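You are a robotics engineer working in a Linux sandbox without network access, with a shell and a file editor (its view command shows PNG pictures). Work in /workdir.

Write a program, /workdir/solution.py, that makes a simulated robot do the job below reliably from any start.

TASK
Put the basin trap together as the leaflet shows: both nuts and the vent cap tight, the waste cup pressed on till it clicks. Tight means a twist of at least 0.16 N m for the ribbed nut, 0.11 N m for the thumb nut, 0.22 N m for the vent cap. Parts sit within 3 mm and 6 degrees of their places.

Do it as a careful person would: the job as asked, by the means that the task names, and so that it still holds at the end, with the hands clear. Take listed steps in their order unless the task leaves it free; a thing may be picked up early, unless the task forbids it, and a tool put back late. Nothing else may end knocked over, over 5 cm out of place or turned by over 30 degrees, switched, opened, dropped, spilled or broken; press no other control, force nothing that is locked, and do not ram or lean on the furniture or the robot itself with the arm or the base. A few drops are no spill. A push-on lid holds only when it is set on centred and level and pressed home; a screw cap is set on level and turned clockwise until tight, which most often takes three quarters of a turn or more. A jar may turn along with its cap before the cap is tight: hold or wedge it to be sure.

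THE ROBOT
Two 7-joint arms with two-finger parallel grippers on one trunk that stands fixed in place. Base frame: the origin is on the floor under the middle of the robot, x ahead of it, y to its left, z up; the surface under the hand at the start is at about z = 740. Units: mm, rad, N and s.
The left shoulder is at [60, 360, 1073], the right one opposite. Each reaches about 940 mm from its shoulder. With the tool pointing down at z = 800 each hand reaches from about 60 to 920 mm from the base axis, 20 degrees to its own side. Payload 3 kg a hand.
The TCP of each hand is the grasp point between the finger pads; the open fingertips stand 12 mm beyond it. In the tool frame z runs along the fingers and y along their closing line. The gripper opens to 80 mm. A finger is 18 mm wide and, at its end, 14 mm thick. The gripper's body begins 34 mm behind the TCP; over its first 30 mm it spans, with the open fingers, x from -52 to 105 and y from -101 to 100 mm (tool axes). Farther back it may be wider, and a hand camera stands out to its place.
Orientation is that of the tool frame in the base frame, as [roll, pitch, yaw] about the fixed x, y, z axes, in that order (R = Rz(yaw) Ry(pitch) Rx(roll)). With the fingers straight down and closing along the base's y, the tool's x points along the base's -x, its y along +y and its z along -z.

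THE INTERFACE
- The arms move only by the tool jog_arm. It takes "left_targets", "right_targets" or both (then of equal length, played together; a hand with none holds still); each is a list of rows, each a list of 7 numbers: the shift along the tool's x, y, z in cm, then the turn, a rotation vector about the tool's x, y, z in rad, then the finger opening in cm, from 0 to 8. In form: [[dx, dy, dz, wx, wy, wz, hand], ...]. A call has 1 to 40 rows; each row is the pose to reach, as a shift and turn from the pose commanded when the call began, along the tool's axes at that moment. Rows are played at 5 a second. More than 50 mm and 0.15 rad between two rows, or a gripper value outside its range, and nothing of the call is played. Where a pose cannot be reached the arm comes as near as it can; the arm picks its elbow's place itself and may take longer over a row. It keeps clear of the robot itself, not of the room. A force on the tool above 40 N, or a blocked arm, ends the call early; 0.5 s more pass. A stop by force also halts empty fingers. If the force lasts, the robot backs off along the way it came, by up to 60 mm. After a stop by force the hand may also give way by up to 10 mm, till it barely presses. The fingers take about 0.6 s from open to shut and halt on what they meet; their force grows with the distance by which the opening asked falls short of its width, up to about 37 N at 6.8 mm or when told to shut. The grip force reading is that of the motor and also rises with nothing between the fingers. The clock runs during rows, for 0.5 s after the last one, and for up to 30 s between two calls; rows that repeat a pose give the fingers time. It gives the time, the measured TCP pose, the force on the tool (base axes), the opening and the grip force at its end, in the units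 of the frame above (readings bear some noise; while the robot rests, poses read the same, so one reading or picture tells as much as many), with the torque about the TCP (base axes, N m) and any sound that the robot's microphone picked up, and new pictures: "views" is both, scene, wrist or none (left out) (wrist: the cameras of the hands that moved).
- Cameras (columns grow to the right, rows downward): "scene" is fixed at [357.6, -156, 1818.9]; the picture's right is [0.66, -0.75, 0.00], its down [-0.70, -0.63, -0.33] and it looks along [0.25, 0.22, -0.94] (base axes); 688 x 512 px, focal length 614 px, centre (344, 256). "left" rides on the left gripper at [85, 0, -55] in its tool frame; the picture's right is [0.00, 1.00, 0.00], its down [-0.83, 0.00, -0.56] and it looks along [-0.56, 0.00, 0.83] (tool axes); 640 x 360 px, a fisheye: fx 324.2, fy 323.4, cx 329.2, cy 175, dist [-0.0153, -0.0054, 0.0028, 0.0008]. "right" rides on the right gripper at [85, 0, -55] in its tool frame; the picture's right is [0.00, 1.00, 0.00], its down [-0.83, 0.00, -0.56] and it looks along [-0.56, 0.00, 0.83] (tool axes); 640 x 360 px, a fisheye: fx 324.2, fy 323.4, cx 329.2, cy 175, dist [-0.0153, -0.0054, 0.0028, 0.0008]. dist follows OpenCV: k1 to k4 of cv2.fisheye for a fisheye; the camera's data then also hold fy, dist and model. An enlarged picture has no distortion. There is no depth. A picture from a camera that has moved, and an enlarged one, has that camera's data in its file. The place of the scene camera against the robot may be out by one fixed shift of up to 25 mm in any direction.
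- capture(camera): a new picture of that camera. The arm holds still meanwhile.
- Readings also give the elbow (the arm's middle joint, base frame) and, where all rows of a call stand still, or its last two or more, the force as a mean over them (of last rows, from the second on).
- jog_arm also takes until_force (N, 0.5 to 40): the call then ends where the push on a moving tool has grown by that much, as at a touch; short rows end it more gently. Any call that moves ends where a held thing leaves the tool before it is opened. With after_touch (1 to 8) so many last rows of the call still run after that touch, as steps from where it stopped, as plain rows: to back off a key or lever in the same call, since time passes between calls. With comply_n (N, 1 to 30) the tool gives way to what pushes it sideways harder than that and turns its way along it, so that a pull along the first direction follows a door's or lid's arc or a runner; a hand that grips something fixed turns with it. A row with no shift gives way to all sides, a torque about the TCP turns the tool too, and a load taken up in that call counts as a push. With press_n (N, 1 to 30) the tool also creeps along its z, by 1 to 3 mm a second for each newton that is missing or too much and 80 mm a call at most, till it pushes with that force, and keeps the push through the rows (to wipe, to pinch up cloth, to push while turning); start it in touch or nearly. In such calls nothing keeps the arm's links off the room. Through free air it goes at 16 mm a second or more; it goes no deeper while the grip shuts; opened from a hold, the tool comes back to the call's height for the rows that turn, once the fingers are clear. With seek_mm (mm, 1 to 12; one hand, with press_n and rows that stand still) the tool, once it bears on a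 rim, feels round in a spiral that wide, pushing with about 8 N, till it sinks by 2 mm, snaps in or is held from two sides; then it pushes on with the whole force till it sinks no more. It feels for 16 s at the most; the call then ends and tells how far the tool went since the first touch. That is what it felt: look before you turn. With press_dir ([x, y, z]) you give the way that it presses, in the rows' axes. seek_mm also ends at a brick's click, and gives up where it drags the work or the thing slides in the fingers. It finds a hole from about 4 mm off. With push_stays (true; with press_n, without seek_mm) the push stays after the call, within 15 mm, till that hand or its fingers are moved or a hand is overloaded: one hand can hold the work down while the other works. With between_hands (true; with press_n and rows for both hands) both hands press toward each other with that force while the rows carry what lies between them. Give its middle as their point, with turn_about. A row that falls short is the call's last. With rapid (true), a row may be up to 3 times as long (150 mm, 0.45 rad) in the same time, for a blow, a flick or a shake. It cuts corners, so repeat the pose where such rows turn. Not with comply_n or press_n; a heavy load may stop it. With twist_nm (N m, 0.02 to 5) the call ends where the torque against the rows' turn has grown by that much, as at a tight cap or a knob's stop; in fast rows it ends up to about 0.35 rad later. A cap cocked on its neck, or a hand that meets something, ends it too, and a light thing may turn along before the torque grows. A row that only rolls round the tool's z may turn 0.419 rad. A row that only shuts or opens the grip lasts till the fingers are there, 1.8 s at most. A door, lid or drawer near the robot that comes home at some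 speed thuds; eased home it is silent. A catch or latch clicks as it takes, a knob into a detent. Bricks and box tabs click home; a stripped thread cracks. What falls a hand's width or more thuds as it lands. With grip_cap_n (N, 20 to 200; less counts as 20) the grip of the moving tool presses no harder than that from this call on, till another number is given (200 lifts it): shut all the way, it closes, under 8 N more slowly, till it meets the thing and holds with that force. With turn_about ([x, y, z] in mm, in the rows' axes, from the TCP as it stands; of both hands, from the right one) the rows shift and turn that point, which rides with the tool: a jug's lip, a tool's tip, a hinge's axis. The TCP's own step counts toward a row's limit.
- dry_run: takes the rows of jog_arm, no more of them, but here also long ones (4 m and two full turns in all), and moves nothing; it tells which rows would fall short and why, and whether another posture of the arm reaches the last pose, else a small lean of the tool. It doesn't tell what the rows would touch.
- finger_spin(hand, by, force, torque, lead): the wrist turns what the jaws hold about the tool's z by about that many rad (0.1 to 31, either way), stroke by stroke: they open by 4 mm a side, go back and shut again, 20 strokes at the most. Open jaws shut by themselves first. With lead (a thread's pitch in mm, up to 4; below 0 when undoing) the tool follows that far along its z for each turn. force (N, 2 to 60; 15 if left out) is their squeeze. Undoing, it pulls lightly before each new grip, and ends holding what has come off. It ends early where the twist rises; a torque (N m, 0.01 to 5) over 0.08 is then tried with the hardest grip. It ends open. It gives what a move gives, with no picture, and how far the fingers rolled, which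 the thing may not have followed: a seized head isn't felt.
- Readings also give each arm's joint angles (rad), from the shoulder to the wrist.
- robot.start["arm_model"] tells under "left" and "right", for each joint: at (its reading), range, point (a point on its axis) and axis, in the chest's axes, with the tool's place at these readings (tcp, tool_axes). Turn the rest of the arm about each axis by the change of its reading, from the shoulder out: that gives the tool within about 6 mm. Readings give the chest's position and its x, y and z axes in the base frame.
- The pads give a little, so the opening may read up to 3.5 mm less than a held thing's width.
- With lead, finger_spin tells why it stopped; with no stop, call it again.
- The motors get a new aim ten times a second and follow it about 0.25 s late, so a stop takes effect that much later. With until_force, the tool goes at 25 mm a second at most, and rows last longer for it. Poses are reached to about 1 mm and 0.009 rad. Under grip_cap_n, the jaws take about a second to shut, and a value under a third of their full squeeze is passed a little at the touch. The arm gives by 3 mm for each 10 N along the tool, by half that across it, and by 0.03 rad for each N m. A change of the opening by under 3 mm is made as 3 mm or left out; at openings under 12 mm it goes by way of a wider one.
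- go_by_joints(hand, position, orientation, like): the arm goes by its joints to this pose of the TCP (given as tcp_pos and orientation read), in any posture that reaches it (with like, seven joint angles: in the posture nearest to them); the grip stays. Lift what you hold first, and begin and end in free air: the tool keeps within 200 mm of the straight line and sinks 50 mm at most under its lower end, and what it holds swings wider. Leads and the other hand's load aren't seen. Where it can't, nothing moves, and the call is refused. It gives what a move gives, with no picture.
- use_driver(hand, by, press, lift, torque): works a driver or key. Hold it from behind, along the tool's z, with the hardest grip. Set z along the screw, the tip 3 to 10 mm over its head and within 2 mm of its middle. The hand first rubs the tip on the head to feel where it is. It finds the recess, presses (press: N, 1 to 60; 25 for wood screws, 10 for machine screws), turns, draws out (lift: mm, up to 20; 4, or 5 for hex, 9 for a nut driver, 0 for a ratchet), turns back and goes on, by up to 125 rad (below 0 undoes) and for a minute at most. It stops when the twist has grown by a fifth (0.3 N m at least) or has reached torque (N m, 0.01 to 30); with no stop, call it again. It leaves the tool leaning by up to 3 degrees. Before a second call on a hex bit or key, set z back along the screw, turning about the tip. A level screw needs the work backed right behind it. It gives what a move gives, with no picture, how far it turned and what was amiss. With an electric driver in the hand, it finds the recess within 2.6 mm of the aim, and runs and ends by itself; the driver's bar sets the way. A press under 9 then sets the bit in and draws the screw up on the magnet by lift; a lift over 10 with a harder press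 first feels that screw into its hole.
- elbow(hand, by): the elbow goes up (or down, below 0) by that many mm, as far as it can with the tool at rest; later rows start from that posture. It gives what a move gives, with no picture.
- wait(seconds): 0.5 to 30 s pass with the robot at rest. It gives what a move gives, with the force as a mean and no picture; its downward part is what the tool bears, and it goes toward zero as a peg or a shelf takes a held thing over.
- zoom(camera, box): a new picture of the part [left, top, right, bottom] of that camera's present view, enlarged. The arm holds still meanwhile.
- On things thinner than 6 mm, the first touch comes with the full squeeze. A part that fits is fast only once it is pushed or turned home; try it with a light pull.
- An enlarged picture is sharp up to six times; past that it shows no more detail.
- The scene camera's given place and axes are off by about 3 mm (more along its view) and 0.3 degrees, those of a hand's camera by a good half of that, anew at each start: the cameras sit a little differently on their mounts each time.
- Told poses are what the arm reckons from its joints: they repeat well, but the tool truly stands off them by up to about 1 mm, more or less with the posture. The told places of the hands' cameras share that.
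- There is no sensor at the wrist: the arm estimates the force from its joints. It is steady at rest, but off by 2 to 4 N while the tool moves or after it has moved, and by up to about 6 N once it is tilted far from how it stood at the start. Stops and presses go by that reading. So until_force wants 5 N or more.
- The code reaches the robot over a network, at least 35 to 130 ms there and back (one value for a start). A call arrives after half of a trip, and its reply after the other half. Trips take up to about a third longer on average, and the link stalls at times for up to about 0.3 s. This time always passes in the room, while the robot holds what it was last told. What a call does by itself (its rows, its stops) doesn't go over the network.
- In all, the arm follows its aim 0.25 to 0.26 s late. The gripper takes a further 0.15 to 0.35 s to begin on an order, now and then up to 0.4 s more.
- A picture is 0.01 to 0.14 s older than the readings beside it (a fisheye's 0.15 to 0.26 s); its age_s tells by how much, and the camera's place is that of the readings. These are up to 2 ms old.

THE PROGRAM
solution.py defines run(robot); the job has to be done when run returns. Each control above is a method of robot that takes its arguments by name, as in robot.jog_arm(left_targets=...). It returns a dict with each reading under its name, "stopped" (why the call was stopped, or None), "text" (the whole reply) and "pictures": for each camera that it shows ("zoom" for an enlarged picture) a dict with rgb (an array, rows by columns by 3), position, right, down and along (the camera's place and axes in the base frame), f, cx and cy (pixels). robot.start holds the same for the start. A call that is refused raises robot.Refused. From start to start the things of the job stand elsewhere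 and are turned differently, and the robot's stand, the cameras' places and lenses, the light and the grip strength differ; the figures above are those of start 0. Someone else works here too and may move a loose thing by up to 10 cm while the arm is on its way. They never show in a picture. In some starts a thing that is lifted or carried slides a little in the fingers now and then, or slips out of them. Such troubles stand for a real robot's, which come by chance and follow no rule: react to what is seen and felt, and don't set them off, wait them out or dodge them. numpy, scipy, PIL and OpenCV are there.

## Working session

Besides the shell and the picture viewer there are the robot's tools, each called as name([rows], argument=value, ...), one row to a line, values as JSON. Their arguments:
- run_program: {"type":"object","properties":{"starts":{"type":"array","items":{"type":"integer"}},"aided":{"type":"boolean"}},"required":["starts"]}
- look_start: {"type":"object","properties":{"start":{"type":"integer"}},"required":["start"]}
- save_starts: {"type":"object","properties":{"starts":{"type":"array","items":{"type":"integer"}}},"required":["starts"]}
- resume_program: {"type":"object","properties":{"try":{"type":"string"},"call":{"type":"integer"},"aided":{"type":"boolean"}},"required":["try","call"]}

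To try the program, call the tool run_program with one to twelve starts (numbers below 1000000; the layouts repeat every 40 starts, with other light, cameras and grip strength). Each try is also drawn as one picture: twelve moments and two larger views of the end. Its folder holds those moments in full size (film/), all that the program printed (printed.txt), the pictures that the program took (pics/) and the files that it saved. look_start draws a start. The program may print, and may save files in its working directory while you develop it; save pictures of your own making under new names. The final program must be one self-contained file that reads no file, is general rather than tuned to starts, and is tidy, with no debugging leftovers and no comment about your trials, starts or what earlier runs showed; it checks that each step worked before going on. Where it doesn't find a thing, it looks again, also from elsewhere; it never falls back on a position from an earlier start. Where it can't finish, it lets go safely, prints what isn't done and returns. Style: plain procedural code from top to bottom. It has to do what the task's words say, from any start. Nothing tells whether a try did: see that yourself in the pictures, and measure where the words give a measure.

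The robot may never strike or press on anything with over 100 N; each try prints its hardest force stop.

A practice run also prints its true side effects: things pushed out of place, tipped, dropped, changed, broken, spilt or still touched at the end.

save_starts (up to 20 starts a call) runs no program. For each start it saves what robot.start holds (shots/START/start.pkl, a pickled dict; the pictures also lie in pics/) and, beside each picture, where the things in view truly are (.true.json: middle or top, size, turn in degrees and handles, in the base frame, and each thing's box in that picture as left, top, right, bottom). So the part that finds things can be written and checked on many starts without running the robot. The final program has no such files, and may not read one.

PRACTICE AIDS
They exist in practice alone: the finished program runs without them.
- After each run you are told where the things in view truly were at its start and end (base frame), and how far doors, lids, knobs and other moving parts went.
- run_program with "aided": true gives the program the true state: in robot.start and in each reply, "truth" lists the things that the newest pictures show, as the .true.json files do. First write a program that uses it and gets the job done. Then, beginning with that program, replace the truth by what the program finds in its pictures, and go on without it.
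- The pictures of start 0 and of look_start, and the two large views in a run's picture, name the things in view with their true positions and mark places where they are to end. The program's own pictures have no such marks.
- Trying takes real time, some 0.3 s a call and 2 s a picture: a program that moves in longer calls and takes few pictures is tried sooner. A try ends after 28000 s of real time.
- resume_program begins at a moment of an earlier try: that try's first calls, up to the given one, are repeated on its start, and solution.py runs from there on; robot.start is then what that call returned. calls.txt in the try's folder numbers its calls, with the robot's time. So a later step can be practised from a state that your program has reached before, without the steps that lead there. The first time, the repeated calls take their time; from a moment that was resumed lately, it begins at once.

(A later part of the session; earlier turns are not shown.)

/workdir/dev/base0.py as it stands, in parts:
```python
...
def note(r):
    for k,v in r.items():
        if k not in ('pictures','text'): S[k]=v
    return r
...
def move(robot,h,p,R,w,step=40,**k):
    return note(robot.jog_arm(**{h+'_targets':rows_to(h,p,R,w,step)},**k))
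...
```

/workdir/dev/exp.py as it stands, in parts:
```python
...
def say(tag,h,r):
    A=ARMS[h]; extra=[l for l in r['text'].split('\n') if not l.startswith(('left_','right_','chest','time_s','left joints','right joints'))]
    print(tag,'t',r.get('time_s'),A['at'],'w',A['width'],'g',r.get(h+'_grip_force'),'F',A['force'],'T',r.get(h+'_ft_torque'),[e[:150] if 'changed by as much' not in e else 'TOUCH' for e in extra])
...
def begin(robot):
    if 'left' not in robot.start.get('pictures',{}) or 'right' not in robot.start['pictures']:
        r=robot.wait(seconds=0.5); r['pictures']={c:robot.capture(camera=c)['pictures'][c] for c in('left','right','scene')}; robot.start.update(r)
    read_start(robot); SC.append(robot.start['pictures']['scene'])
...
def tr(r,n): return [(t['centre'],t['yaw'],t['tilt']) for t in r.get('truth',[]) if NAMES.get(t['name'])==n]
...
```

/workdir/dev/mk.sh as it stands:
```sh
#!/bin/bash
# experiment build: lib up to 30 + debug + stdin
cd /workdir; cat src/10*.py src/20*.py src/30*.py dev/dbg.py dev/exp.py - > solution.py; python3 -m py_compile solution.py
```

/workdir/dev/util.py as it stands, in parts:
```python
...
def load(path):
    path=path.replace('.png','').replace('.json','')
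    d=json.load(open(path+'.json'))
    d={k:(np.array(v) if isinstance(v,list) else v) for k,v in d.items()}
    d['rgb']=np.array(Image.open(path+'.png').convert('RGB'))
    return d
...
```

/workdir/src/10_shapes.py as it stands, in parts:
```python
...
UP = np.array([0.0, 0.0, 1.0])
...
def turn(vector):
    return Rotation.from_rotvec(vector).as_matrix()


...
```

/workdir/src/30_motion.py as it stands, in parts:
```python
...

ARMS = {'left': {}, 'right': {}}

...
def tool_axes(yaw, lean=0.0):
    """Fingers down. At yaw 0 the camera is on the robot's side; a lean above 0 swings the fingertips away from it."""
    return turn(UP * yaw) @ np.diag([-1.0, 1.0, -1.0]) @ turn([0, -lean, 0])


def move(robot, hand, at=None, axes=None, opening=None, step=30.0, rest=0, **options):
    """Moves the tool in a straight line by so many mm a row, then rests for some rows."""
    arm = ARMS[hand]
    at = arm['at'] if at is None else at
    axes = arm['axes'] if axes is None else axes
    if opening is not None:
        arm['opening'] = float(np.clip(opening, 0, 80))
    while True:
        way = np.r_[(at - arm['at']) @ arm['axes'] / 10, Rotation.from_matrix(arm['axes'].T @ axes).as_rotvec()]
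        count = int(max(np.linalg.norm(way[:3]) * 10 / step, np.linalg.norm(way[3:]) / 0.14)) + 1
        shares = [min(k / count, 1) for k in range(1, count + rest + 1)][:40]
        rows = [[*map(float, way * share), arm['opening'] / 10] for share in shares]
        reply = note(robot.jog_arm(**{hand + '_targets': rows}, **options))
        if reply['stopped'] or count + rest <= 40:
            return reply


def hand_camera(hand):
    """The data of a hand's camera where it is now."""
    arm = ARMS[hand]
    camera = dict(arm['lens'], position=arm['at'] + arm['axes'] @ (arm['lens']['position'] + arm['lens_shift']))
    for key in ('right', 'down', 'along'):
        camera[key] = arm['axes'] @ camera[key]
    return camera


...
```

resume_program(try="015_start11", call=295, aided=true)

```text
start 11: the program ran to its end; ended at 732 s after 47 calls; force stops 1, the hardest at 41 N; side effects: trap strainer is still touched; picture: runs/016_start11/film.png
truly, at the start (base frame, mm): inlet pipe middle [477.0, 97.0, 782.0], turned 162.0 degrees; blue washer middle [642.0, 287.0, 761.0], turned -81.0 degrees; red ring middle [606.0, 524.0, 759.0], turned -81.0 degrees; valve seat middle [586.0, -154.0, 752.0], turned -58.0 degrees; valve float middle [475.0, -352.0, 756.0], turned -26.0 degrees; black gasket middle [630.0, 364.0, 760.0], turned -81.0 degrees; strainer middle [617.0, 448.0, 762.0], turned -81.0 degrees; drain cover middle [420.0, -106.0, 751.0], turned -7.0 degrees; ribbed nut middle [817.0, 461.0, 753.0], turned 84.0 degrees; vent cap middle [538.0, -76.0, 761.0], turned -173.0 degrees; waste cup middle [469.0, 467.0, 774.0], turned -5.0 degrees; thumb nut middle [526.0, -230.0, 746.0], turned 77.0 degrees; ribbed board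 middle [624.0, 404.0, 748.0], turned -81.0 degrees; leaflet middle [837.0, -59.0, 873.0], turned -92.0 degrees
truly, at the end (base frame, mm): inlet pipe middle [590.0, 115.0, 878.0], turned -63.0 degrees; red ring middle [590.0, 25.0, 870.0], turned -77.0 degrees; black gasket middle [589.0, 116.0, 943.0], turned -83.0 degrees; strainer middle [589.0, 116.0, 952.0], turned -76.0 degrees; drain cover middle [420.0, -106.0, 751.0], turned -7.0 degrees; ribbed nut middle [590.0, 115.0, 864.0], turned 87.0 degrees; vent cap middle [590.0, 25.0, 893.0], turned -175.0 degrees; waste cup middle [589.0, 115.0, 934.0], turned -1.0 degrees; thumb nut middle [589.0, 115.0, 968.0], turned -124.0 degrees; ribbed board middle [624.0, 404.0, 748.0], turned -81.0 degrees; leaflet middle [837.0, -59.0, 873.0], turned -92.0 degrees
41 N']
     [('thumb', [([590.0, 115.0, 968.0], -125.0, 0)]), ('cup', [([590.0, 115.0, 934.0], -1.0, 0)])]
shut t 712.4 [588.  123.1 961.8] w 24.2 g 43.0 F [ 3.5 -2.5 18.9] T [-0.11, -0.4, 0.05] ['stops so far: 1, the hardest at 41 N']
turn t 713.9 [588.  123.4 961.7] w 24.2 g 43.5 F [ 4.  -3.  18.8] T [-0.17, -0.37, 0.05] ['right hand out of reach, approached as far as the arm can: row 5 (row 5: joint 7 at its end (1 is at the shoulder); short by 0.0 mm and 0.192 rad)', 'stops so far: 1, the hardest at 41 N']
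   yaw [ 3.137 -0.016  1.258]
wait t 714.9 [588.  123.4 961.7] w 24.2 g 42.8 F [ 3.9 -2.8 18.6] T [-0.2, -0.38, 0.06] ['stops so far: 1, the hardest at 41 N']
open t 716.3 [586.5 124.  960.8] w 35.6 g 0.0 F [ 1.1 -2.1 17.2] T [-0.06, -0.26, 0.02] ['stops so far: 1, the hardest at 41 N']
     [('thumb', [([589.0, 115.0, 968.0], -125.0, 0)]), ('cup', [([590.0, 115.0, 934.0], -1.0, 0)])]
shut t 719.9 [587.6 123.3 962. ] w 24.2 g 43.1 F [ 3.8 -2.7 17.7] T [-0.03, -0.37, 0.03] ['stops so far: 1, the hardest at 41 N']
turn t 721.5 [587.6 123.2 961.9] w 24.2 g 43.8 F [ 3.9 -2.7 19.7] T [-0.02, -0.35, 0.04] ['right hand out of reach, approached as far as the arm can: row 5 (row 5: joint 7 at its end (1 is at the shoulder); short by 0.0 mm and 0.192 rad)', 'stops so far: 1, the hardest at 41 N']
   yaw [ 3.136 -0.019  1.26 ]
wait t 722.5 [587.6 123.2 961.9] w 24.2 g 43.1 F [ 3.8 -2.7 19.5] T [-0.02, -0.35, 0.03] ['stops so far: 1, the hardest at 41 N']
open t 723.9 [586.5 124.1 961. ] w 35.4 g 0.0 F [ 0.1 -2.6 20. ] T [0.0, -0.21, 0.09] ['stops so far: 1, the hardest at 41 N']
     [('thumb', [([589.0, 115.0, 968.0], -124.0, 0)]), ('cup', [([590.0, 115.0, 934.0], -1.0, 0)])]
shut t 727.5 [588.4 123.1 961.7] w 24.2 g 42.5 F [ 4.4 -2.9 20.8] T [-0.13, -0.41, 0.09] ['stops so far: 1, the hardest at 41 N']
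turn t 729.0 [588.3 123.2 961.7] w 24.2 g 42.8 F [ 5.4 -3.2 20.6] T [-0.14, -0.45, 0.09] ['right hand out of reach, approached as far as the arm can: row 5 (row 5: joint 7 at its end (1 is at the shoulder); short by 0.0 mm and 0.192 rad)', 'stops so far: 1, the hardest at 41 N']
   yaw [ 3.131 -0.021  1.26 ]
wait t 730.1 [588.2 123.2 961.7] w 24.2 g 42.6 F [ 4.8 -3.2 20.7] T [-0.13, -0.48, 0.09] ['stops so far: 1, the hardest at 41 N']
open t 731.6 [586.7 124.1 961. ] w 35.4 g 0.0 F [ 1.2 -2.3 19.8] T [-0.19, -0.37, 0.01] ['stops so far: 1, the hardest at 41 N']
     [('thumb', [([589.0, 115.0, 968.0], -124.0, 0)]), ('cup', [([589.0, 115.0, 934.0], -1.0, 0)])]
```

```bash
cd /workdir && cut -c1-260 runs/016_start11/printed.txt | head -20
```

```text
[590.8 115.6 977.1] 23.4
     [('thumb', [([590.0, 116.0, 969.0], 77.0, 0)]), ('cup', [([590.0, 116.0, 934.0], -5.0, 0)])]
shut t 683.5 [590.4 114.8 977. ] w 23.7 g 42.6 F [-1.2 -0.7  0.4] T [-0.04, -0.18, 0.03] []
turn t 689.8 [585.5 123.2 970.2] w 23.7 g 42.8 F [-0.3 -3.  -0.5] T [-0.01, -0.24, 0.05] ['stops so far: 1, the hardest at 41 N', 'stopped in row 23 (right hand): the force on the tool passed its limit at 41 N (the readings are from after the stop); the comman
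   yaw [-3.138 -0.017  1.653]
wait t 690.9 [585.6 124.  970.3] w 23.7 g 43.0 F [-0.6 -2.9 -0.5] T [-0.02, -0.26, -0.01] ['stops so far: 1, the hardest at 41 N']
open t 692.4 [585.4 124.8 970.8] w 35.6 g 0.1 F [-1.4 -0.4 -0.8] T [0.07, -0.33, 0.02] ['stops so far: 1, the hardest at 41 N']
     [('thumb', [([590.0, 115.0, 968.0], -130.0, 0)]), ('cup', [([590.0, 115.0, 934.0], -4.0, 0)])]
shut t 697.0 [586.1 123.4 971.1] w 23.9 g 43.6 F [ 0.6 -0.7 -0.6] T [-0.06, -0.39, 0.16] ['stops so far: 1, the hardest at 41 N']
turn t 698.5 [587.1 123.9 970.5] w 23.7 g 42.7 F [ 1.  -1.  19.1] T [-0.28, -0.51, 0.07] ['right hand out of reach, approached as far as the arm can: row 5 (row 5: joint 7 at its end (1 is at the shoulder); short by 0.0 mm and 0.192 rad)', 'stops so far: 1, th
   yaw [ 3.138 -0.018  1.256]
wait t 699.6 [587.3 123.8 970.4] w 23.7 g 43.3 F [ 1.9 -1.1 18.9] T [-0.24, -0.48, 0.09] ['stops so far: 1, the hardest at 41 N']
open t 701.1 [585.3 124.2 961.3] w 35.9 g 0.7 F [ 0.4 -0.1  5.4] T [-0.15, -0.36, -0.02] ['stops so far: 1, the hardest at 41 N']
     [('thumb', [([589.0, 116.0, 968.0], -127.0, 0)]), ('cup', [([589.0, 116.0, 934.0], -2.0, 0)])]
shut t 704.8 [586.5 123.5 962.5] w 24.2 g 43.1 F [ 2.5 -0.6  7.5] T [-0.25, -0.48, -0.04] ['stops so far: 1, the hardest at 41 N']
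turn t 706.3 [586.8 123.8 962.3] w 24.2 g 42.9 F [ 1.7 -1.2 19.5] T [-0.36, -0.33, -0.03] ['right hand out of reach, approached as far as the arm can: row 5 (row 5: joint 7 at its end (1 is at the shoulder); short by 0.0 mm and 0.192 rad)', 'stops so far: 1, t
   yaw [ 3.138 -0.014  1.256]
wait t 707.4 [586.9 123.8 962.3] w 24.2 g 43.1 F [ 2.2 -1.  19.2] T [-0.36, -0.3, -0.04] ['stops so far: 1, the hardest at 41 N']
open t 708.7 [586.5 124.2 961. ] w 36.1 g 0.1 F [ 0.4 -0.5 18. ] T [-0.26, -0.32, 0.05] ['stops so far: 1, the hardest at 41 N']
     [('thumb', [([590.0, 115.0, 968.0], -125.0, 0)]), ('cup', [([590.0, 115.0, 934.0], -1.0, 0)])]
```

```bash
cd /workdir
python3 - <<'EOF'
import pickle,numpy as np
s=pickle.load(open('/workdir/shots/11/start.pkl','rb'))
for h in ('left','right'):
    print(h, s[h+'_joint angles'], s[h+'_tcp_pos']); 
    m=s['arm_model'][h]; print(m if not isinstance(m,dict) else '\n'.join(f'{k}: {v}' for k,v in m.items()))
print([k for k in s]); print(s['chest position'],s['chest axes'])
EOF
dev/mk.sh <<'EOF'
def both(robot):
    r=robot.zoom(camera='scene',box=[280,150,440,270]); print('    ',[(n,tr(r,n)) for n in ('thumb','cup')])
def run(robot):
    begin(robot); h='right'; A=ARMS[h]; print(A['at'],A['width']); both(robot)
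    xy=A['at'][:2].copy()
    for k in range(9):
        move(robot,h,opening=36,rest=2)
        move(robot,h,np.r_[xy,A['at'][2]],tool_axes(2.2),rest=2)
        say('shut',h,move(robot,h,opening=0,rest=3))
        rows=[[0,0,0,0,0,0,0]]*4+[[0,0,0,0,0,0.2*i,0] for i in range(1,15)]+[[0,0,0,0,0,2.8,0]]*2
        r=note(robot.jog_arm(right_targets=rows,press_n=20,twist_nm=0.25,push_stays=True)); say('turn',h,r); print('   yaw',np.round(r['right_orientation'],3),A['joints']); 
        say('wait',h,note(robot.wait(seconds=0.5)))
        say('open',h,note(robot.jog_arm(right_targets=[[0,0,-.3,0,0,0,0]]*2+[[0,0,-.3,0,0,0,3.6]]*3))); both(robot)
EOF
```

```text
left [0.047, -0.421, 0.042, 2.498, 0.019, 1.063, 0.075] [468.5, 322.4, 1073.7]
at: [0.0466, -0.42028, 0.04224, 2.49826, 0.01955, 1.06378, 0.0754]
range: [[-2.86234, 2.86234], [-1.72788, 1.72788], [-2.86234, 2.86234], [0.10472, 3.03687], [-2.86234, 2.86234], [-0.57596, 3.12414], [-3.64774, 2.07694]]
point: [[60.0, 360.0, 0.0], [60.0, 360.0, 0.0], [-68.8, 366.0, 288.5], [6.2, 359.0, 322.1], [380.7, 329.0, 207.6], [380.7, 329.0, 207.6], [468.4, 322.4, 100.6]]
axis: [[0.0, 0.0, -1.0], [0.0466, 0.9989, 0.0], [0.4075, -0.019, -0.913], [0.085, 0.9962, 0.0172], [-0.8715, 0.066, 0.4859], [0.0755, 0.9971, 0.0001], [0.0004, -0.0001, 1.0]]
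slides: [False, False, False, False, False, False, False]
tcp: [468.4, 322.4, 0.6]
tool_axes: [[-1.0, 0.0002, 0.0004], [0.0002, 1.0, 0.0001], [-0.0004, 0.0001, -1.0]]
right [0.384, -0.131, 0.106, 2.231, 0.016, 1.042, 0.48] [501.7, -122.2, 1067.4]
at: [0.38397, -0.1316, 0.10647, 2.23105, 0.01553, 1.04126, 0.48014]
range: [[-2.86234, 2.86234], [-1.72788, 1.72788], [-2.86234, 2.86234], [0.10472, 3.03687], [-2.86234, 2.86234], [-0.57596, 3.12414], [-3.64774, 2.07694]]
point: [[60.0, -360.0, 0.0], [60.0, -360.0, 0.0], [21.5, -375.5, 313.3], [93.7, -336.9, 324.0], [423.7, -163.0, 201.3], [423.7, -163.0, 201.3], [501.8, -122.3, 94.4]]
axis: [[0.0, 0.0, 1.0], [-0.3747, 0.9272, 0.0], [-0.1217, -0.0492, 0.9913], [-0.4702, 0.8825, -0.0139], [0.7651, 0.3996, -0.505], [-0.4633, 0.8862, -0.0006], [0.0005, -0.0004, -1.0]]
slides: [False, False, False, False, False, False, False]
tcp: [501.8, -122.3, -5.6]
tool_axes: [[-1.0, -0.0016, -0.0005], [-0.0016, 1.0, -0.0004], [0.0005, -0.0004, -1.0]]
['stopped', 'text', 'time_s', 'left_tcp_pos', 'left_orientation', 'left_ft_force', 'left_ft_torque', 'left_width', 'left_grip_force', 'left_joint angles', 'left_elbow', 'right_tcp_pos', 'right_orientation', 'right_ft_force', 'right_ft_torque', 'right_width', 'right_grip_force', 'right_joint angles', 'right_elbow', 'chest position', 'chest axes', 'pictures', 'arm_model']
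[0.0, 0.1, 1073.0] [[1.0, 0.0, 0.0], [0.0, 1.0, 0.0], [0.0, 0.0, 1.0]]
```

resume_program(try="015_start11", call=295, aided=true)

```text
start 11: the program ran to its end; ended at 803 s after 68 calls; force stops 0; side effects: none; picture: runs/017_start11/film.png
truly, at the start (base frame, mm): inlet pipe middle [477.0, 97.0, 782.0], turned 162.0 degrees; blue washer middle [642.0, 287.0, 761.0], turned -81.0 degrees; red ring middle [606.0, 524.0, 759.0], turned -81.0 degrees; valve seat middle [586.0, -154.0, 752.0], turned -58.0 degrees; valve float middle [475.0, -352.0, 756.0], turned -26.0 degrees; black gasket middle [630.0, 364.0, 760.0], turned -81.0 degrees; strainer middle [617.0, 448.0, 762.0], turned -81.0 degrees; drain cover middle [420.0, -106.0, 751.0], turned -7.0 degrees; ribbed nut middle [817.0, 461.0, 753.0], turned 84.0 degrees; vent cap middle [538.0, -76.0, 761.0], turned -173.0 degrees; waste cup middle [469.0, 467.0, 774.0], turned -5.0 degrees; thumb nut middle [526.0, -230.0, 746.0], turned 77.0 degrees; ribbed board middle [624.0, 404.0, 748.0], turned -81.0 degrees; leaflet middle [837.0, -59.0, 873.0], turned -92.0 degrees
truly, at the end (base frame, mm): inlet pipe middle [590.0, 115.0, 877.0], turned 114.0 degrees; red ring middle [590.0, 25.0, 870.0], turned -77.0 degrees; black gasket middle [590.0, 115.0, 943.0], turned 94.0 degrees; strainer middle [590.0, 115.0, 952.0], turned 93.0 degrees; drain cover middle [420.0, -106.0, 751.0], turned -7.0 degrees; ribbed nut middle [590.0, 115.0, 864.0], turned 87.0 degrees; vent cap middle [590.0, 25.0, 893.0], turned -175.0 degrees; waste cup middle [590.0, 115.0, 934.0], turned 176.0 degrees; thumb nut middle [590.0, 115.0, 966.0], turned -13.0 degrees; ribbed board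 middle [624.0, 404.0, 748.0], turned -81.0 degrees; leaflet middle [837.0, -59.0, 873.0], turned -92.0 degrees
]
     [('thumb', [([590.0, 115.0, 967.0], -166.0, 0)]), ('cup', [([590.0, 115.0, 934.0], -64.0, 0)])]
shut t 753.0 [590.6 115.7 964.7] w 24.7 g 43.3 F [-1.9 -1.4  0.1] T [0.26, -0.39, 0.1] []
turn t 757.5 [591.6 115.4 963.8] w 24.7 g 42.8 F [-4.6 -4.3 20.4] T [-0.01, -0.12, -0.06] []
   yaw [3.14  0.005 2.543] [ 0.716  0.613  0.019  1.464 -0.017  1.061  1.337]
wait t 758.5 [591.6 115.5 963.8] w 24.7 g 42.6 F [-4.5 -4.1 20.2] T [0.0, -0.14, -0.07] []
open t 760.3 [591.5 115.5 961.6] w 35.1 g 0.1 F [-1.8 -1.8 12.3] T [0.01, -0.16, 0.15] []
     [('thumb', [([591.0, 115.0, 967.0], 34.0, 0)]), ('cup', [([591.0, 115.0, 934.0], -64.0, 0)])]
shut t 768.1 [590.4 116.2 961.9] w 24.7 g 42.9 F [-3.6 -2.4 13.4] T [-0.02, -0.02, 0.01] []
turn t 771.0 [591.3 116.5 961.7] w 24.7 g 42.8 F [-1.3 -2.2  1.2] T [0.11, -0.25, 0.04] ['stopped in row 9 (right hand): the torque grew by the amount asked; the commanded pose is now the measured one']
   yaw [ 3.14   0.002 -1.757] [ 0.459  0.646  0.351  1.459 -0.234  1.079 -0.529]
wait t 772.0 [591.2 116.8 961.7] w 24.7 g 42.6 F [-1.1 -2.3  0.2] T [0.07, -0.29, 0.03] []
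open t 774.0 [590.9 116.5 964.5] w 35.9 g 0.0 F [-1.  -2.2  0.3] T [0.29, -0.34, 0.02] []
     [('thumb', [([590.0, 116.0, 967.0], 146.0, 0)]), ('cup', [([590.0, 116.0, 934.0], 73.0, 0)])]
shut t 779.0 [591.4 115.9 964.8] w 24.7 g 43.1 F [-1.4 -1.7 -0.3] T [0.06, -0.21, 0.0] []
turn t 784.8 [591.6 116.1 963.9] w 24.7 g 42.6 F [-5.4 -7.4 20.3] T [-0.2, -0.05, 0.06] []
   yaw [3.141 0.01  2.545] [ 0.728  0.614  0.007  1.459 -0.016  1.065  1.337]
wait t 785.8 [591.6 116.1 963.9] w 24.4 g 42.8 F [-4.9 -7.1 20. ] T [-0.19, -0.06, 0.06] []
open t 787.5 [592.  116.7 961.5] w 35.6 g 0.1 F [-1.1 -3.2 11.7] T [-0.08, -0.03, 0.12] []
     [('thumb', [([590.0, 115.0, 966.0], -15.0, 0)]), ('cup', [([590.0, 116.0, 934.0], 72.0, 0)])]
shut t 795.4 [589.7 115.6 962.1] w 24.2 g 43.6 F [-3.9 -1.7 13.5] T [0.02, 0.05, 0.07] []
turn t 799.7 [591.5 115.6 961.7] w 24.2 g 42.8 F [-2.9 -2.6  1.2] T [0.04, -0.35, -0.06] ['stopped in row 19 (right hand): the torque grew by the amount asked; the commanded pose is now the measured one']
   yaw [-3.139  0.004  2.637] [ 0.714  0.614  0.021  1.464 -0.019  1.063  1.244]
wait t 800.8 [591.5 115.5 961.7] w 24.2 g 43.3 F [-1.8 -1.7 -0.3] T [0.13, -0.41, -0.07] []
open t 802.5 [591.6 115.3 964.2] w 36.4 g 0.1 F [-1.4 -1.4 -0.4] T [0.06, -0.44, -0.01] []
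     [('thumb', [([590.0, 115.0, 966.0], -13.0, 0)]), ('cup', [([590.0, 115.0, 934.0], 176.0, 0)])]
```

```bash
cd /workdir && cut -c1-200 runs/017_start11/printed.txt
```

```text
[590.8 115.6 977.1] 23.4
     [('thumb', [([590.0, 116.0, 969.0], 77.0, 0)]), ('cup', [([590.0, 116.0, 934.0], -5.0, 0)])]
shut t 683.5 [590.4 115.2 976.8] w 23.7 g 42.9 F [-0.9 -0.4 -0.2] T [0.01, -0.09, 0.06] []
turn t 688.4 [591.2 116.3 975.3] w 23.4 g 43.0 F [-3.4 -4.1 20.8] T [-0.19, -0.16, 0.09] []
   yaw [3.133 0.011 2.546] [ 0.667  0.599  0.086  1.461 -0.065  1.073  1.363]
wait t 689.5 [591.2 116.4 975.3] w 23.4 g 42.5 F [-3.5 -3.7 20.8] T [-0.2, -0.18, 0.09] []
open t 691.4 [590.  115.  965.5] w 35.6 g 0.1 F [-1.8 -1.  -0.9] T [0.05, -0.29, 0.02] []
     [('thumb', [([590.0, 116.0, 968.0], -81.0, 0)]), ('cup', [([590.0, 116.0, 934.0], -5.0, 0)])]
shut t 699.3 [591.1 115.7 965.3] w 25.0 g 42.6 F [-2.1 -2.1  0.7] T [0.09, -0.28, -0.03] []
turn t 705.8 [591.4 116.1 964.9] w 25.0 g 43.1 F [-3.2 -6.4 19.8] T [-0.26, -0.08, 0.01] []
   yaw [-3.14   0.009  2.541] [ 0.689  0.614  0.054  1.457 -0.045  1.07   1.356]
wait t 706.9 [591.4 116.1 964.9] w 25.0 g 42.8 F [-3.5 -6.3 20. ] T [-0.23, -0.11, 0.02] []
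open t 708.6 [591.4 116.1 961.5] w 35.9 g 0.0 F [-0.9 -2.9 10.3] T [0.02, -0.11, 0.05] []
     [('thumb', [([590.0, 116.0, 968.0], 119.0, 0)]), ('cup', [([590.0, 116.0, 934.0], -5.0, 0)])]
shut t 716.6 [590.5 115.7 961.8] w 25.0 g 42.7 F [-3.1 -2.3 10.8] T [-0.16, -0.09, -0.07] []
turn t 719.2 [591.3 116.7 962. ] w 25.0 g 43.0 F [-1.4 -3.   0.3] T [0.1, -0.13, 0.08] ['stopped in row 9 (right hand): the torque grew by the amount asked; the commanded pose is now the measured one'
   yaw [-3.141  0.    -1.656] [ 0.426  0.654  0.398  1.456 -0.269  1.086 -0.609]
wait t 720.2 [591.3 116.7 962. ] w 25.0 g 42.3 F [-1.5 -3.3 -0.5] T [0.1, -0.12, 0.07] []
open t 722.0 [591.3 116.5 964.4] w 35.9 g 0.1 F [-0.5 -1.8 -1.4] T [0.19, -0.27, 0.02] []
     [('thumb', [([591.0, 115.0, 968.0], -124.0, 0)]), ('cup', [([591.0, 115.0, 934.0], 149.0, 0)])]
shut t 727.0 [591.1 115.5 964. ] w 24.7 g 43.0 F [-0.4 -2.7 -1.6] T [0.25, -0.16, 0.03] []
turn t 732.0 [591.5 115.7 963.2] w 24.4 g 43.1 F [-5.7 -5.5 19.7] T [-0.24, -0.12, 0.1] []
   yaw [3.138 0.005 2.546] [ 0.705  0.613  0.033  1.466 -0.026  1.059  1.34 ]
wait t 733.0 [591.4 115.8 963.2] w 24.4 g 42.8 F [-5.8 -5.4 19.7] T [-0.21, -0.15, 0.12] []
open t 734.8 [592.1 116.7 961.6] w 35.1 g 0.0 F [-1.8 -2.2 12.5] T [0.09, -0.12, 0.08] []
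     [('thumb', [([590.0, 115.0, 967.0], 75.0, 0)]), ('cup', [([591.0, 115.0, 934.0], 149.0, 0)])]
shut t 742.8 [590.1 115.8 961.9] w 24.4 g 43.1 F [-1.6 -3.2 12.8] T [0.02, -0.02, -0.01] []
turn t 745.3 [590.9 116.9 961.8] w 24.4 g 42.6 F [-1.2 -3.2  1.5] T [0.13, -0.2, 0.0] ['stopped in row 8 (right hand): the torque grew by the amount asked; the commanded pose is now the measured one']
   yaw [-3.14  0.   -1.63] [ 0.438  0.651  0.382  1.457 -0.262  1.082 -0.639]
wait t 746.4 [591.  116.8 961.8] w 24.4 g 43.2 F [-1.3 -2.9  0.8] T [0.14, -0.21, 0.0] []
open t 748.1 [590.9 116.7 964.6] w 36.4 g 0.0 F [-0.9 -1.6  0.2] T [0.16, -0.2, 0.03] []
     [('thumb', [([590.0, 115.0, 967.0], -166.0, 0)]), ('cup', [([590.0, 115.0, 934.0], -64.0, 0)])]
shut t 753.0 [590.6 115.7 964.7] w 24.7 g 43.3 F [-1.9 -1.4  0.1] T [0.26, -0.39, 0.1] []
turn t 757.5 [591.6 115.4 963.8] w 24.7 g 42.8 F [-4.6 -4.3 20.4] T [-0.01, -0.12, -0.06] []
   yaw [3.14  0.005 2.543] [ 0.716  0.613  0.019  1.464 -0.017  1.061  1.337]
wait t 758.5 [591.6 115.5 963.8] w 24.7 g 42.6 F [-4.5 -4.1 20.2] T [0.0, -0.14, -0.07] []
open t 760.3 [591.5 115.5 961.6] w 35.1 g 0.1 F [-1.8 -1.8 12.3] T [0.01, -0.16, 0.15] []
     [('thumb', [([591.0, 115.0, 967.0], 34.0, 0)]), ('cup', [([591.0, 115.0, 934.0], -64.0, 0)])]
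shut t 768.1 [590.4 116.2 961.9] w 24.7 g 42.9 F [-3.6 -2.4 13.4] T [-0.02, -0.02, 0.01] []
turn t 771.0 [591.3 116.5 961.7] w 24.7 g 42.8 F [-1.3 -2.2  1.2] T [0.11, -0.25, 0.04] ['stopped in row 9 (right hand): the torque grew by the amount asked; the commanded pose is now the measured one
   yaw [ 3.14   0.002 -1.757] [ 0.459  0.646  0.351  1.459 -0.234  1.079 -0.529]
wait t 772.0 [591.2 116.8 961.7] w 24.7 g 42.6 F [-1.1 -2.3  0.2] T [0.07, -0.29, 0.03] []
open t 774.0 [590.9 116.5 964.5] w 35.9 g 0.0 F [-1.  -2.2  0.3] T [0.29, -0.34, 0.02] []
     [('thumb', [([590.0, 116.0, 967.0], 146.0, 0)]), ('cup', [([590.0, 116.0, 934.0], 73.0, 0)])]
shut t 779.0 [591.4 115.9 964.8] w 24.7 g 43.1 F [-1.4 -1.7 -0.3] T [0.06, -0.21, 0.0] []
turn t 784.8 [591.6 116.1 963.9] w 24.7 g 42.6 F [-5.4 -7.4 20.3] T [-0.2, -0.05, 0.06] []
   yaw [3.141 0.01  2.545] [ 0.728  0.614  0.007  1.459 -0.016  1.065  1.337]
wait t 785.8 [591.6 116.1 963.9] w 24.4 g 42.8 F [-4.9 -7.1 20. ] T [-0.19, -0.06, 0.06] []
open t 787.5 [592.  116.7 961.5] w 35.6 g 0.1 F [-1.1 -3.2 11.7] T [-0.08, -0.03, 0.12] []
     [('thumb', [([590.0, 115.0, 966.0], -15.0, 0)]), ('cup', [([590.0, 116.0, 934.0], 72.0, 0)])]
shut t 795.4 [589.7 115.6 962.1] w 24.2 g 43.6 F [-3.9 -1.7 13.5] T [0.02, 0.05, 0.07] []
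turn t 799.7 [591.5 115.6 961.7] w 24.2 g 42.8 F [-2.9 -2.6  1.2] T [0.04, -0.35, -0.06] ['stopped in row 19 (right hand): the torque grew by the amount asked; the commanded pose is now the measured o
   yaw [-3.139  0.004  2.637] [ 0.714  0.614  0.021  1.464 -0.019  1.063  1.244]
wait t 800.8 [591.5 115.5 961.7] w 24.2 g 43.3 F [-1.8 -1.7 -0.3] T [0.13, -0.41, -0.07] []
open t 802.5 [591.6 115.3 964.2] w 36.4 g 0.1 F [-1.4 -1.4 -0.4] T [0.06, -0.44, -0.01] []
     [('thumb', [([590.0, 115.0, 966.0], -13.0, 0)]), ('cup', [([590.0, 115.0, 934.0], 176.0, 0)])]
```

```bash
cd /workdir
python3 - <<'EOF'
import re
p='/workdir/src/30_motion.py'; s=open(p).read()
a=s.index('def move('); b=s.index('def hand_camera')
s=s[:a]+'''def bearing(hand, at):
    """The direction in which a point lies from the hand's shoulder."""
    x, y = (at - ARMS[hand]['shoulder'])[:2]
    return np.arctan2(y, x)


def heading(hand, at, axes):
    """The tool's yaw, counted so that it runs on without a jump over the whole range of the wrist."""
    middle = bearing(hand, at) + WRIST_MIDDLE
    return middle + (np.arctan2(-axes[0, 1], axes[1, 1]) - middle + np.pi) % (2 * np.pi) - np.pi


def poses_between(hand, start, end, step):
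    """Tool poses along a straight line, so many mm apart at most. The wrist turns the way that is open to it."""
    yaw = heading(hand, *end) - heading(hand, *start)
    tip = Rotation.from_matrix(start[1].T @ turn(-UP * yaw) @ end[1]).as_rotvec()
    count = int(max(np.linalg.norm(end[0] - start[0]) / step, (abs(yaw) + np.linalg.norm(tip)) / 0.14)) + 1
    return [(start[0] + (end[0] - start[0]) * s, turn(UP * yaw * s) @ start[1] @ turn(tip * s))
            for s in np.arange(1, count + 1) / count]


def rows_for(hand, poses):
    arm = ARMS[hand]
    return [[*map(float, (at - arm['at']) @ arm['axes'] / 10),
             *map(float, Rotation.from_matrix(arm['axes'].T @ axes).as_rotvec()), arm['opening'] / 10] for at, axes in poses]


def move(robot, hand, at=None, axes=None, opening=None, step=30.0, rest=0, **options):
    """Moves the tool in a straight line by so many mm a row, then rests for some rows."""
    arm = ARMS[hand]
    goal = arm['at'] if at is None else at, arm['axes'] if axes is None else axes
    if opening is not None:
        arm['opening'] = float(np.clip(opening, 0, 80))
    poses = poses_between(hand, (arm['at'], arm['axes']), goal, step)
    while True:
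        count = 20 if np.trace(arm['axes'].T @ goal[1]) < 2.9 else 34
        batch, poses = poses[:count], poses[count:]
        rows = rows_for(hand, batch + [goal] * (0 if poses else rest))
        reply = note(robot.jog_arm(**{hand + '_targets': rows}, **options))
        if reply['stopped'] or not poses:
            return reply


'''+s[b:]
s=s.replace("ARMS = {'left': {}, 'right': {}}","ARMS = {'left': {'shoulder': np.array([60.0, 360.0, 1073.0])}, 'right': {'shoulder': np.array([60.0, -360.0, 1073.0])}}\nWRIST_MIDDLE = 0.785")
open(p,'w').write(s)
EOF
cat >> dev/exp.py <<'EOF'
def both(robot,names=('thumb','cup')):
    r=robot.zoom(camera='scene',box=[280,150,440,270]); print('    ',[(n,tr(r,n)) for n in names])
def twist(robot,h,name,steps,d):
    A=ARMS[h]; move(robot,h,opening=0,rest=4); r=note(robot.wait(seconds=.5)); T0=r[h+'_ft_torque'][2]; y0=heading(h,A['at'],A['axes']); out=[]
    for k in range(steps):
        r=note(robot.jog_arm(**{h+'_targets':[[0,0,0,0,0,d,0]]*3})); out.append('%.3f:%.2f%s'%(y0-heading(h,A['at'],A['axes']),r[h+'_ft_torque'][2]-T0,r.get('heard','')))
        if r['stopped']: print(r['stopped']); break
    T=r[h+'_ft_torque'][2]; r=note(robot.jog_arm(**{h+'_targets':[[0,0,0,0,0,0,(A['width']+12)/10]]*4})); A['opening']=A['width']
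    print('twist',name,' '.join(out),'released: %.2f'%(T-r[h+'_ft_torque'][2]),tr(robot.zoom(camera='scene',box=[280,150,440,270]),name))
EOF
dev/mk.sh <<'EOF'
def run(robot):
    begin(robot); h='left'; A=ARMS[h]; C=np.array([589.3,114.6,917.])
    R=tool_axes(-0.2,1.4); back=C-R[:,2]*90
    r=robot.dry_run(left_targets=rows_for(h,[(back+UP*80,R),(back,R),(C,R)])); print({k:v for k,v in r.items()})
    r=robot.dry_run(left_targets=rows_for(h,[(np.array([1000,400,800.]),tool_axes(0))])); print({k:v for k,v in r.items()})
    say('a',h,move(robot,h,back+UP*80,R,opening=70)); say('b',h,move(robot,h,back,R)); say('c',h,move(robot,h,C,R,step=10,rest=3,until_force=10)); print(A['joints'])
    say('hold',h,move(robot,h,opening=0,rest=4)); both(robot)
    h='right'; A=ARMS[h]
    for k in range(6):
        r=note(robot.finger_spin(hand=h,by=31,force=20,torque=0.18,lead=1.25)); say('spin',h,r); both(robot)
        if r['stopped']: break
    move(robot,h,axes=tool_axes(1.5),opening=38,rest=2)
    twist(robot,h,'thumb',10,0.012); both(robot)
    twist(robot,h,'thumb',25,0.04); both(robot)
EOF
```

```text
(no output)
```

resume_program(try="015_start11", call=295, aided=true)

```text
start 11: the program ran to its end; ended at 1123 s after 69 calls; force stops 0; side effects: none; picture: runs/018_start11/film.png
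truly, at the start (base frame, mm): inlet pipe middle [477.0, 97.0, 782.0], turned 162.0 degrees; blue washer middle [642.0, 287.0, 761.0], turned -81.0 degrees; red ring middle [606.0, 524.0, 759.0], turned -81.0 degrees; valve seat middle [586.0, -154.0, 752.0], turned -58.0 degrees; valve float middle [475.0, -352.0, 756.0], turned -26.0 degrees; black gasket middle [630.0, 364.0, 760.0], turned -81.0 degrees; strainer middle [617.0, 448.0, 762.0], turned -81.0 degrees; drain cover middle [420.0, -106.0, 751.0], turned -7.0 degrees; ribbed nut middle [817.0, 461.0, 753.0], turned 84.0 degrees; vent cap middle [538.0, -76.0, 761.0], turned -173.0 degrees; waste cup middle [469.0, 467.0, 774.0], turned -5.0 degrees; thumb nut middle [526.0, -230.0, 746.0], turned 77.0 degrees; ribbed board middle [624.0, 404.0, 748.0], turned -81.0 degrees; leaflet middle [837.0, -59.0, 873.0], turned -92.0 degrees
truly, at the end (base frame, mm): inlet pipe middle [590.0, 114.0, 877.0], turned 115.0 degrees; red ring middle [590.0, 25.0, 870.0], turned -77.0 degrees; black gasket middle [590.0, 115.0, 943.0], turned 97.0 degrees; strainer middle [590.0, 115.0, 952.0], turned 103.0 degrees; drain cover middle [420.0, -106.0, 751.0], turned -7.0 degrees; ribbed nut middle [590.0, 115.0, 864.0], turned 87.0 degrees; vent cap middle [590.0, 25.0, 893.0], turned -175.0 degrees; waste cup middle [590.0, 114.0, 934.0], turned 177.0 degrees; thumb nut middle [590.0, 114.0, 965.0], turned -53.0 degrees; leaflet middle [837.0, -59.0, 873.0], turned -92.0 degrees; ribbed board middle [624.0, 404.0, 748.0], turned -81.0 degrees
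, 0.15] ['left hand out of reach, approached as far as the arm can: row 2 (row 2: joint 5, 7 at its end (1 is at the shoulder); short by 11.0 mm and 0.017 rad)']
[ 1.927 -0.979 -1.548  2.78  -2.864  1.253  2.08 ]
hold t 687.0 [509.  129.7 991.2] w 0.0 g 33.7 F [-2.2 -1.7  2.7] T [-0.2, 0.13, 0.18] []
     [('thumb', [([590.0, 115.0, 969.0], 77.0, 0)]), ('cup', [([590.0, 115.0, 934.0], -5.0, 0)])]
spin t 749.7 [588.2 114.9 976.3] w 37.7 g 0.0 F [-0.6  0.1 -1.6] T [0.05, -0.2, -0.03] ['fingers rolled: 16.755', 'strokes: 6']
     [('thumb', [([590.0, 115.0, 969.0], -165.0, 0)]), ('cup', [([590.0, 115.0, 934.0], -107.0, 0)])]
spin t 813.9 [588.3 114.8 976.1] w 37.7 g 0.0 F [-2.  -2.  -0.2] T [0.18, -0.19, 0.15] ['fingers rolled: 15.708', 'strokes: 6']
     [('thumb', [([590.0, 114.0, 968.0], 14.0, 0)]), ('cup', [([590.0, 114.0, 934.0], -83.0, 0)])]
spin t 877.5 [588.1 113.1 975.7] w 37.7 g 0.1 F [-0.1 -0.4  0.2] T [0.08, -0.09, -0.05] ['fingers rolled: 15.708', 'strokes: 6']
     [('thumb', [([590.0, 114.0, 968.0], -165.0, 0)]), ('cup', [([590.0, 114.0, 934.0], -119.0, 0)])]
spin t 941.6 [587.7 112.6 974.7] w 37.7 g 0.0 F [-1.7 -0.9  0.2] T [0.14, -0.49, 0.03] ['fingers rolled: 15.708', 'strokes: 6']
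     [('thumb', [([590.0, 115.0, 967.0], 13.0, 0)]), ('cup', [([590.0, 115.0, 934.0], -144.0, 0)])]
spin t 1005.1 [586.6 113.2 973.8] w 37.7 g 0.1 F [-0.3 -1.  -0.5] T [0.12, -0.2, 0.03] ['fingers rolled: 15.708', 'strokes: 6']
     [('thumb', [([590.0, 115.0, 967.0], -168.0, 0)]), ('cup', [([590.0, 115.0, 934.0], -112.0, 0)])]
spin t 1068.8 [586.6 113.  972.9] w 37.7 g 0.1 F [ 0.4 -0.4 -0.5] T [0.04, -0.13, 0.01] ['fingers rolled: 15.708', 'strokes: 6']
     [('thumb', [([590.0, 115.0, 965.0], 12.0, 0)]), ('cup', [([590.0, 115.0, 934.0], -130.0, 0)])]
twist thumb 0.016:0.03 0.024:-0.01 0.039:0.00 0.047:0.04 0.062:0.04 0.070:0.05 0.086:0.02 0.095:-0.02 0.111:-0.05 0.119:-0.05 released: 0.00 [([590.0, 115.0, 965.0], 5.0, 0)]
     [('thumb', [([590.0, 115.0, 965.0], 5.0, 0)]), ('cup', [([590.0, 115.0, 934.0], -137.0, 0)])]
twist thumb 0.034:-0.03 0.076:-0.03 0.117:-0.07 0.158:-0.17 0.197:-0.05 0.235:0.12 0.273:0.09 0.314:0.09 0.354:0.14 0.394:0.07 0.432:0.07 0.478:0.02 0.514:-0.04 0.554:0.10 0.596:0.01 0.635:-0.06 0.675:-0.14 0.715:-0.03 0.755:0.11 0.801:0.05 0.835:-0.01 0.874:0.09 0.914:-0.01 0.958:0.05 0.991:-0.05 released: -0.12 [([590.0, 114.0, 965.0], -53.0, 0)]
     [('thumb', [([590.0, 114.0, 965.0], -53.0, 0)]), ('cup', [([590.0, 114.0, 934.0], 177.0, 0)])]
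```

```bash
cd /workdir && cut -c1-900 runs/018_start11/printed.txt
```

```text
{'stopped': None, 'text': 'left hand would fall short: row 2, 3 (row 2: joint 5, 7 at its end (1 is at the shoulder); short by 62.0 mm and 0.017 rad; another posture of the arm reaches the last pose)', 'left hand would fall short': 'row 2, 3 (row 2: joint 5, 7 at its end (1 is at the shoulder); short by 62.0 mm and 0.017 rad; another posture of the arm reaches the last pose)', 'truth': [{'name': 'inlet pipe', 'centre': [590.0, 116.0, 877.0], 'size': [32.0, 32.0, 85.0], 'yaw': -67.0, 'tilt': 0, 'foot_top_z': [835.0, 920.0]}, {'name': 'red ring', 'centre': [590.0, 25.0, 870.0], 'size': [47.0, 47.0, 5.0], 'yaw': -77.0, 'tilt': 0, 'foot_top_z': [868.0, 873.0]}, {'name': 'black gasket', 'centre': [590.0, 116.0, 943.0], 'size': [57.0, 57.0, 6.0], 'yaw': -87.0, 'tilt': 0, 'foot_top_z': [940.0, 946.0]}, {'name': 'strainer', 'centre': [591.0, 116.0, 952.0], 'size': [57.0, 57.0, 11.0], 'yaw': -81.
{'stopped': None, 'text': 'left hand would fall short: row 1 (row 1: the arm is stretched; short by 144.0 mm and 0.0 rad; no clear posture reaches the last pose from here)', 'left hand would fall short': 'row 1 (row 1: the arm is stretched; short by 144.0 mm and 0.0 rad; no clear posture reaches the last pose from here)', 'truth': [{'name': 'inlet pipe', 'centre': [590.0, 116.0, 877.0], 'size': [32.0, 32.0, 85.0], 'yaw': -67.0, 'tilt': 0, 'foot_top_z': [835.0, 920.0]}, {'name': 'red ring', 'centre': [590.0, 25.0, 870.0], 'size': [47.0, 47.0, 5.0], 'yaw': -77.0, 'tilt': 0, 'foot_top_z': [868.0, 873.0]}, {'name': 'black gasket', 'centre': [590.0, 116.0, 943.0], 'size': [57.0, 57.0, 6.0], 'yaw': -87.0, 'tilt': 0, 'foot_top_z': [940.0, 946.0]}, {'name': 'strainer', 'centre': [591.0, 116.0, 952.0], 'size': [57.0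, 57.0, 11.0], 'yaw': -81.0, 'tilt': 0, 'foot_top_z': [946.0, 957.0]}, {'name': 'd
a t 682.1 [ 502.8  132.9 1011.9] w 69.7 g 0.0 F [-2.1 -1.5  2. ] T [0.2, -0.11, 0.01] []
b t 683.6 [501.9 131.1 995.8] w 69.7 g 0.0 F [-1.8 -0.3  2.3] T [0.05, 0.07, -0.16] ['left hand out of reach, approached as far as the arm can: row 1 (row 1: joint 5, 7 at its end (1 is at the shoulder); short by 10.0 mm and 0.017 rad)']
c t 684.7 [509.1 129.7 991.1] w 69.7 g 0.0 F [-2.6 -1.6  2.4] T [-0.15, 0.0, 0.15] ['left hand out of reach, approached as far as the arm can: row 2 (row 2: joint 5, 7 at its end (1 is at the shoulder); short by 11.0 mm and 0.017 rad)']
[ 1.927 -0.979 -1.548  2.78  -2.864  1.253  2.08 ]
hold t 687.0 [509.  129.7 991.2] w 0.0 g 33.7 F [-2.2 -1.7  2.7] T [-0.2, 0.13, 0.18] []
     [('thumb', [([590.0, 115.0, 969.0], 77.0, 0)]), ('cup', [([590.0, 115.0, 934.0], -5.0, 0)])]
spin t 749.7 [588.2 114.9 976.3] w 37.7 g 0.0 F [-0.6  0.1 -1.6] T [0.05, -0.2, -0.03] ['fingers rolled: 16.755', 'strokes: 6']
     [('thumb', [([590.0, 115.0, 969.0], -165.0, 0)]), ('cup', [([590.0, 115.0, 934.0], -107.0, 0)])]
spin t 813.9 [588.3 114.8 976.1] w 37.7 g 0.0 F [-2.  -2.  -0.2] T [0.18, -0.19, 0.15] ['fingers rolled: 15.708', 'strokes: 6']
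     [('thumb', [([590.0, 114.0, 968.0], 14.0, 0)]), ('cup', [([590.0, 114.0, 934.0], -83.0, 0)])]
spin t 877.5 [588.1 113.1 975.7] w 37.7 g 0.1 F [-0.1 -0.4  0.2] T [0.08, -0.09, -0.05] ['fingers rolled: 15.708', 'strokes: 6']
     [('thumb', [([590.0, 114.0, 968.0], -165.0, 0)]), ('cup', [([590.0, 114.0, 934.0], -119.0, 0)])]
spin t 941.6 [587.7 112.6 974.7] w 37.7 g 0.0 F [-1.7 -0.9  0.2] T [0.14, -0.49, 0.03] ['fingers rolled: 15.708', 'strokes: 6']
     [('thumb', [([590.0, 115.0, 967.0], 13.0, 0)]), ('cup', [([590.0, 115.0, 934.0], -144.0, 0)])]
spin t 1005.1 [586.6 113.2 973.8] w 37.7 g 0.1 F [-0.3 -1.  -0.5] T [0.12, -0.2, 0.03] ['fingers rolled: 15.708', 'strokes: 6']
     [('thumb', [([590.0, 115.0, 967.0], -168.0, 0)]), ('cup', [([590.0, 115.0, 934.0], -112.0, 0)])]
spin t 1068.8 [586.6 113.  972.9] w 37.7 g 0.1 F [ 0.4 -0.4 -0.5] T [0.04, -0.13, 0.01] ['fingers rolled: 15.708', 'strokes: 6']
     [('thumb', [([590.0, 115.0, 965.0], 12.0, 0)]), ('cup', [([590.0, 115.0, 934.0], -130.0, 0)])]
twist thumb 0.016:0.03 0.024:-0.01 0.039:0.00 0.047:0.04 0.062:0.04 0.070:0.05 0.086:0.02 0.095:-0.02 0.111:-0.05 0.119:-0.05 released: 0.00 [([590.0, 115.0, 965.0], 5.0, 0)]
     [('thumb', [([590.0, 115.0, 965.0], 5.0, 0)]), ('cup', [([590.0, 115.0, 934.0], -137.0, 0)])]
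twist thumb 0.034:-0.03 0.076:-0.03 0.117:-0.07 0.158:-0.17 0.197:-0.05 0.235:0.12 0.273:0.09 0.314:0.09 0.354:0.14 0.394:0.07 0.432:0.07 0.478:0.02 0.514:-0.04 0.554:0.10 0.596:0.01 0.635:-0.06 0.675:-0.14 0.715:-0.03 0.755:0.11 0.801:0.05 0.835:-0.01 0.874:0.09 0.914:-0.01 0.958:0.05 0.991:-0.05 released: -0.12 [([590.0, 114.0, 965.0], -53.0, 0)]
     [('thumb', [([590.0, 114.0, 965.0], -53.0, 0)]), ('cup', [([590.0, 114.0, 934.0], 177.0, 0)])]
```

```bash
cd /workdir
dev/mk.sh <<'EOF'
def run(robot):
    begin(robot); h='right'; A=ARMS[h]; print(A['at'],A['width']); both(robot)
    P=A['at'].copy(); turned=0
    for k in range(16):
        move(robot,h,opening=36,rest=2)
        P[2]=max(976.9-turned/6.283*1.25,971.5)
        move(robot,h,P,tool_axes(3.3),rest=2)
        r=move(robot,h,opening=0,rest=3); y0=heading(h,A['at'],A['axes']); T0=r[h+'_ft_torque'][2]; z0=A['at'][2]
        rows=[[0,0,0,0,0,0,0]]*4+[[0,0,0,0,0,0.15*i,0] for i in range(1,21)]
        r=note(robot.jog_arm(right_targets=rows,press_n=25,twist_nm=0.3)); d=y0-heading(h,A['at'],A['axes']); turned+=d
        print(k,'rolled %.2f total %.1f z0 %.1f'%(d,turned,z0),A['at'],A['force'],'dT %.2f'%(r[h+'_ft_torque'][2]-T0),A['joints'][[2,6]],r['stopped'],r.get('heard'))
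        both(robot)
    move(robot,h,opening=40,rest=2); move(robot,h,P+UP*50,opening=70); move(robot,h,np.array([590.1,25.3,1010]),tool_axes(1.7)); move(robot,h,np.array([590.1,25.3,912]),rest=3)
    twist(robot,h,'cap',12,0.012)
    move(robot,h,axes=tool_axes(1.9),rest=2)
    twist(robot,h,'cap',24,0.03)
EOF
```

```text
(no output)
```

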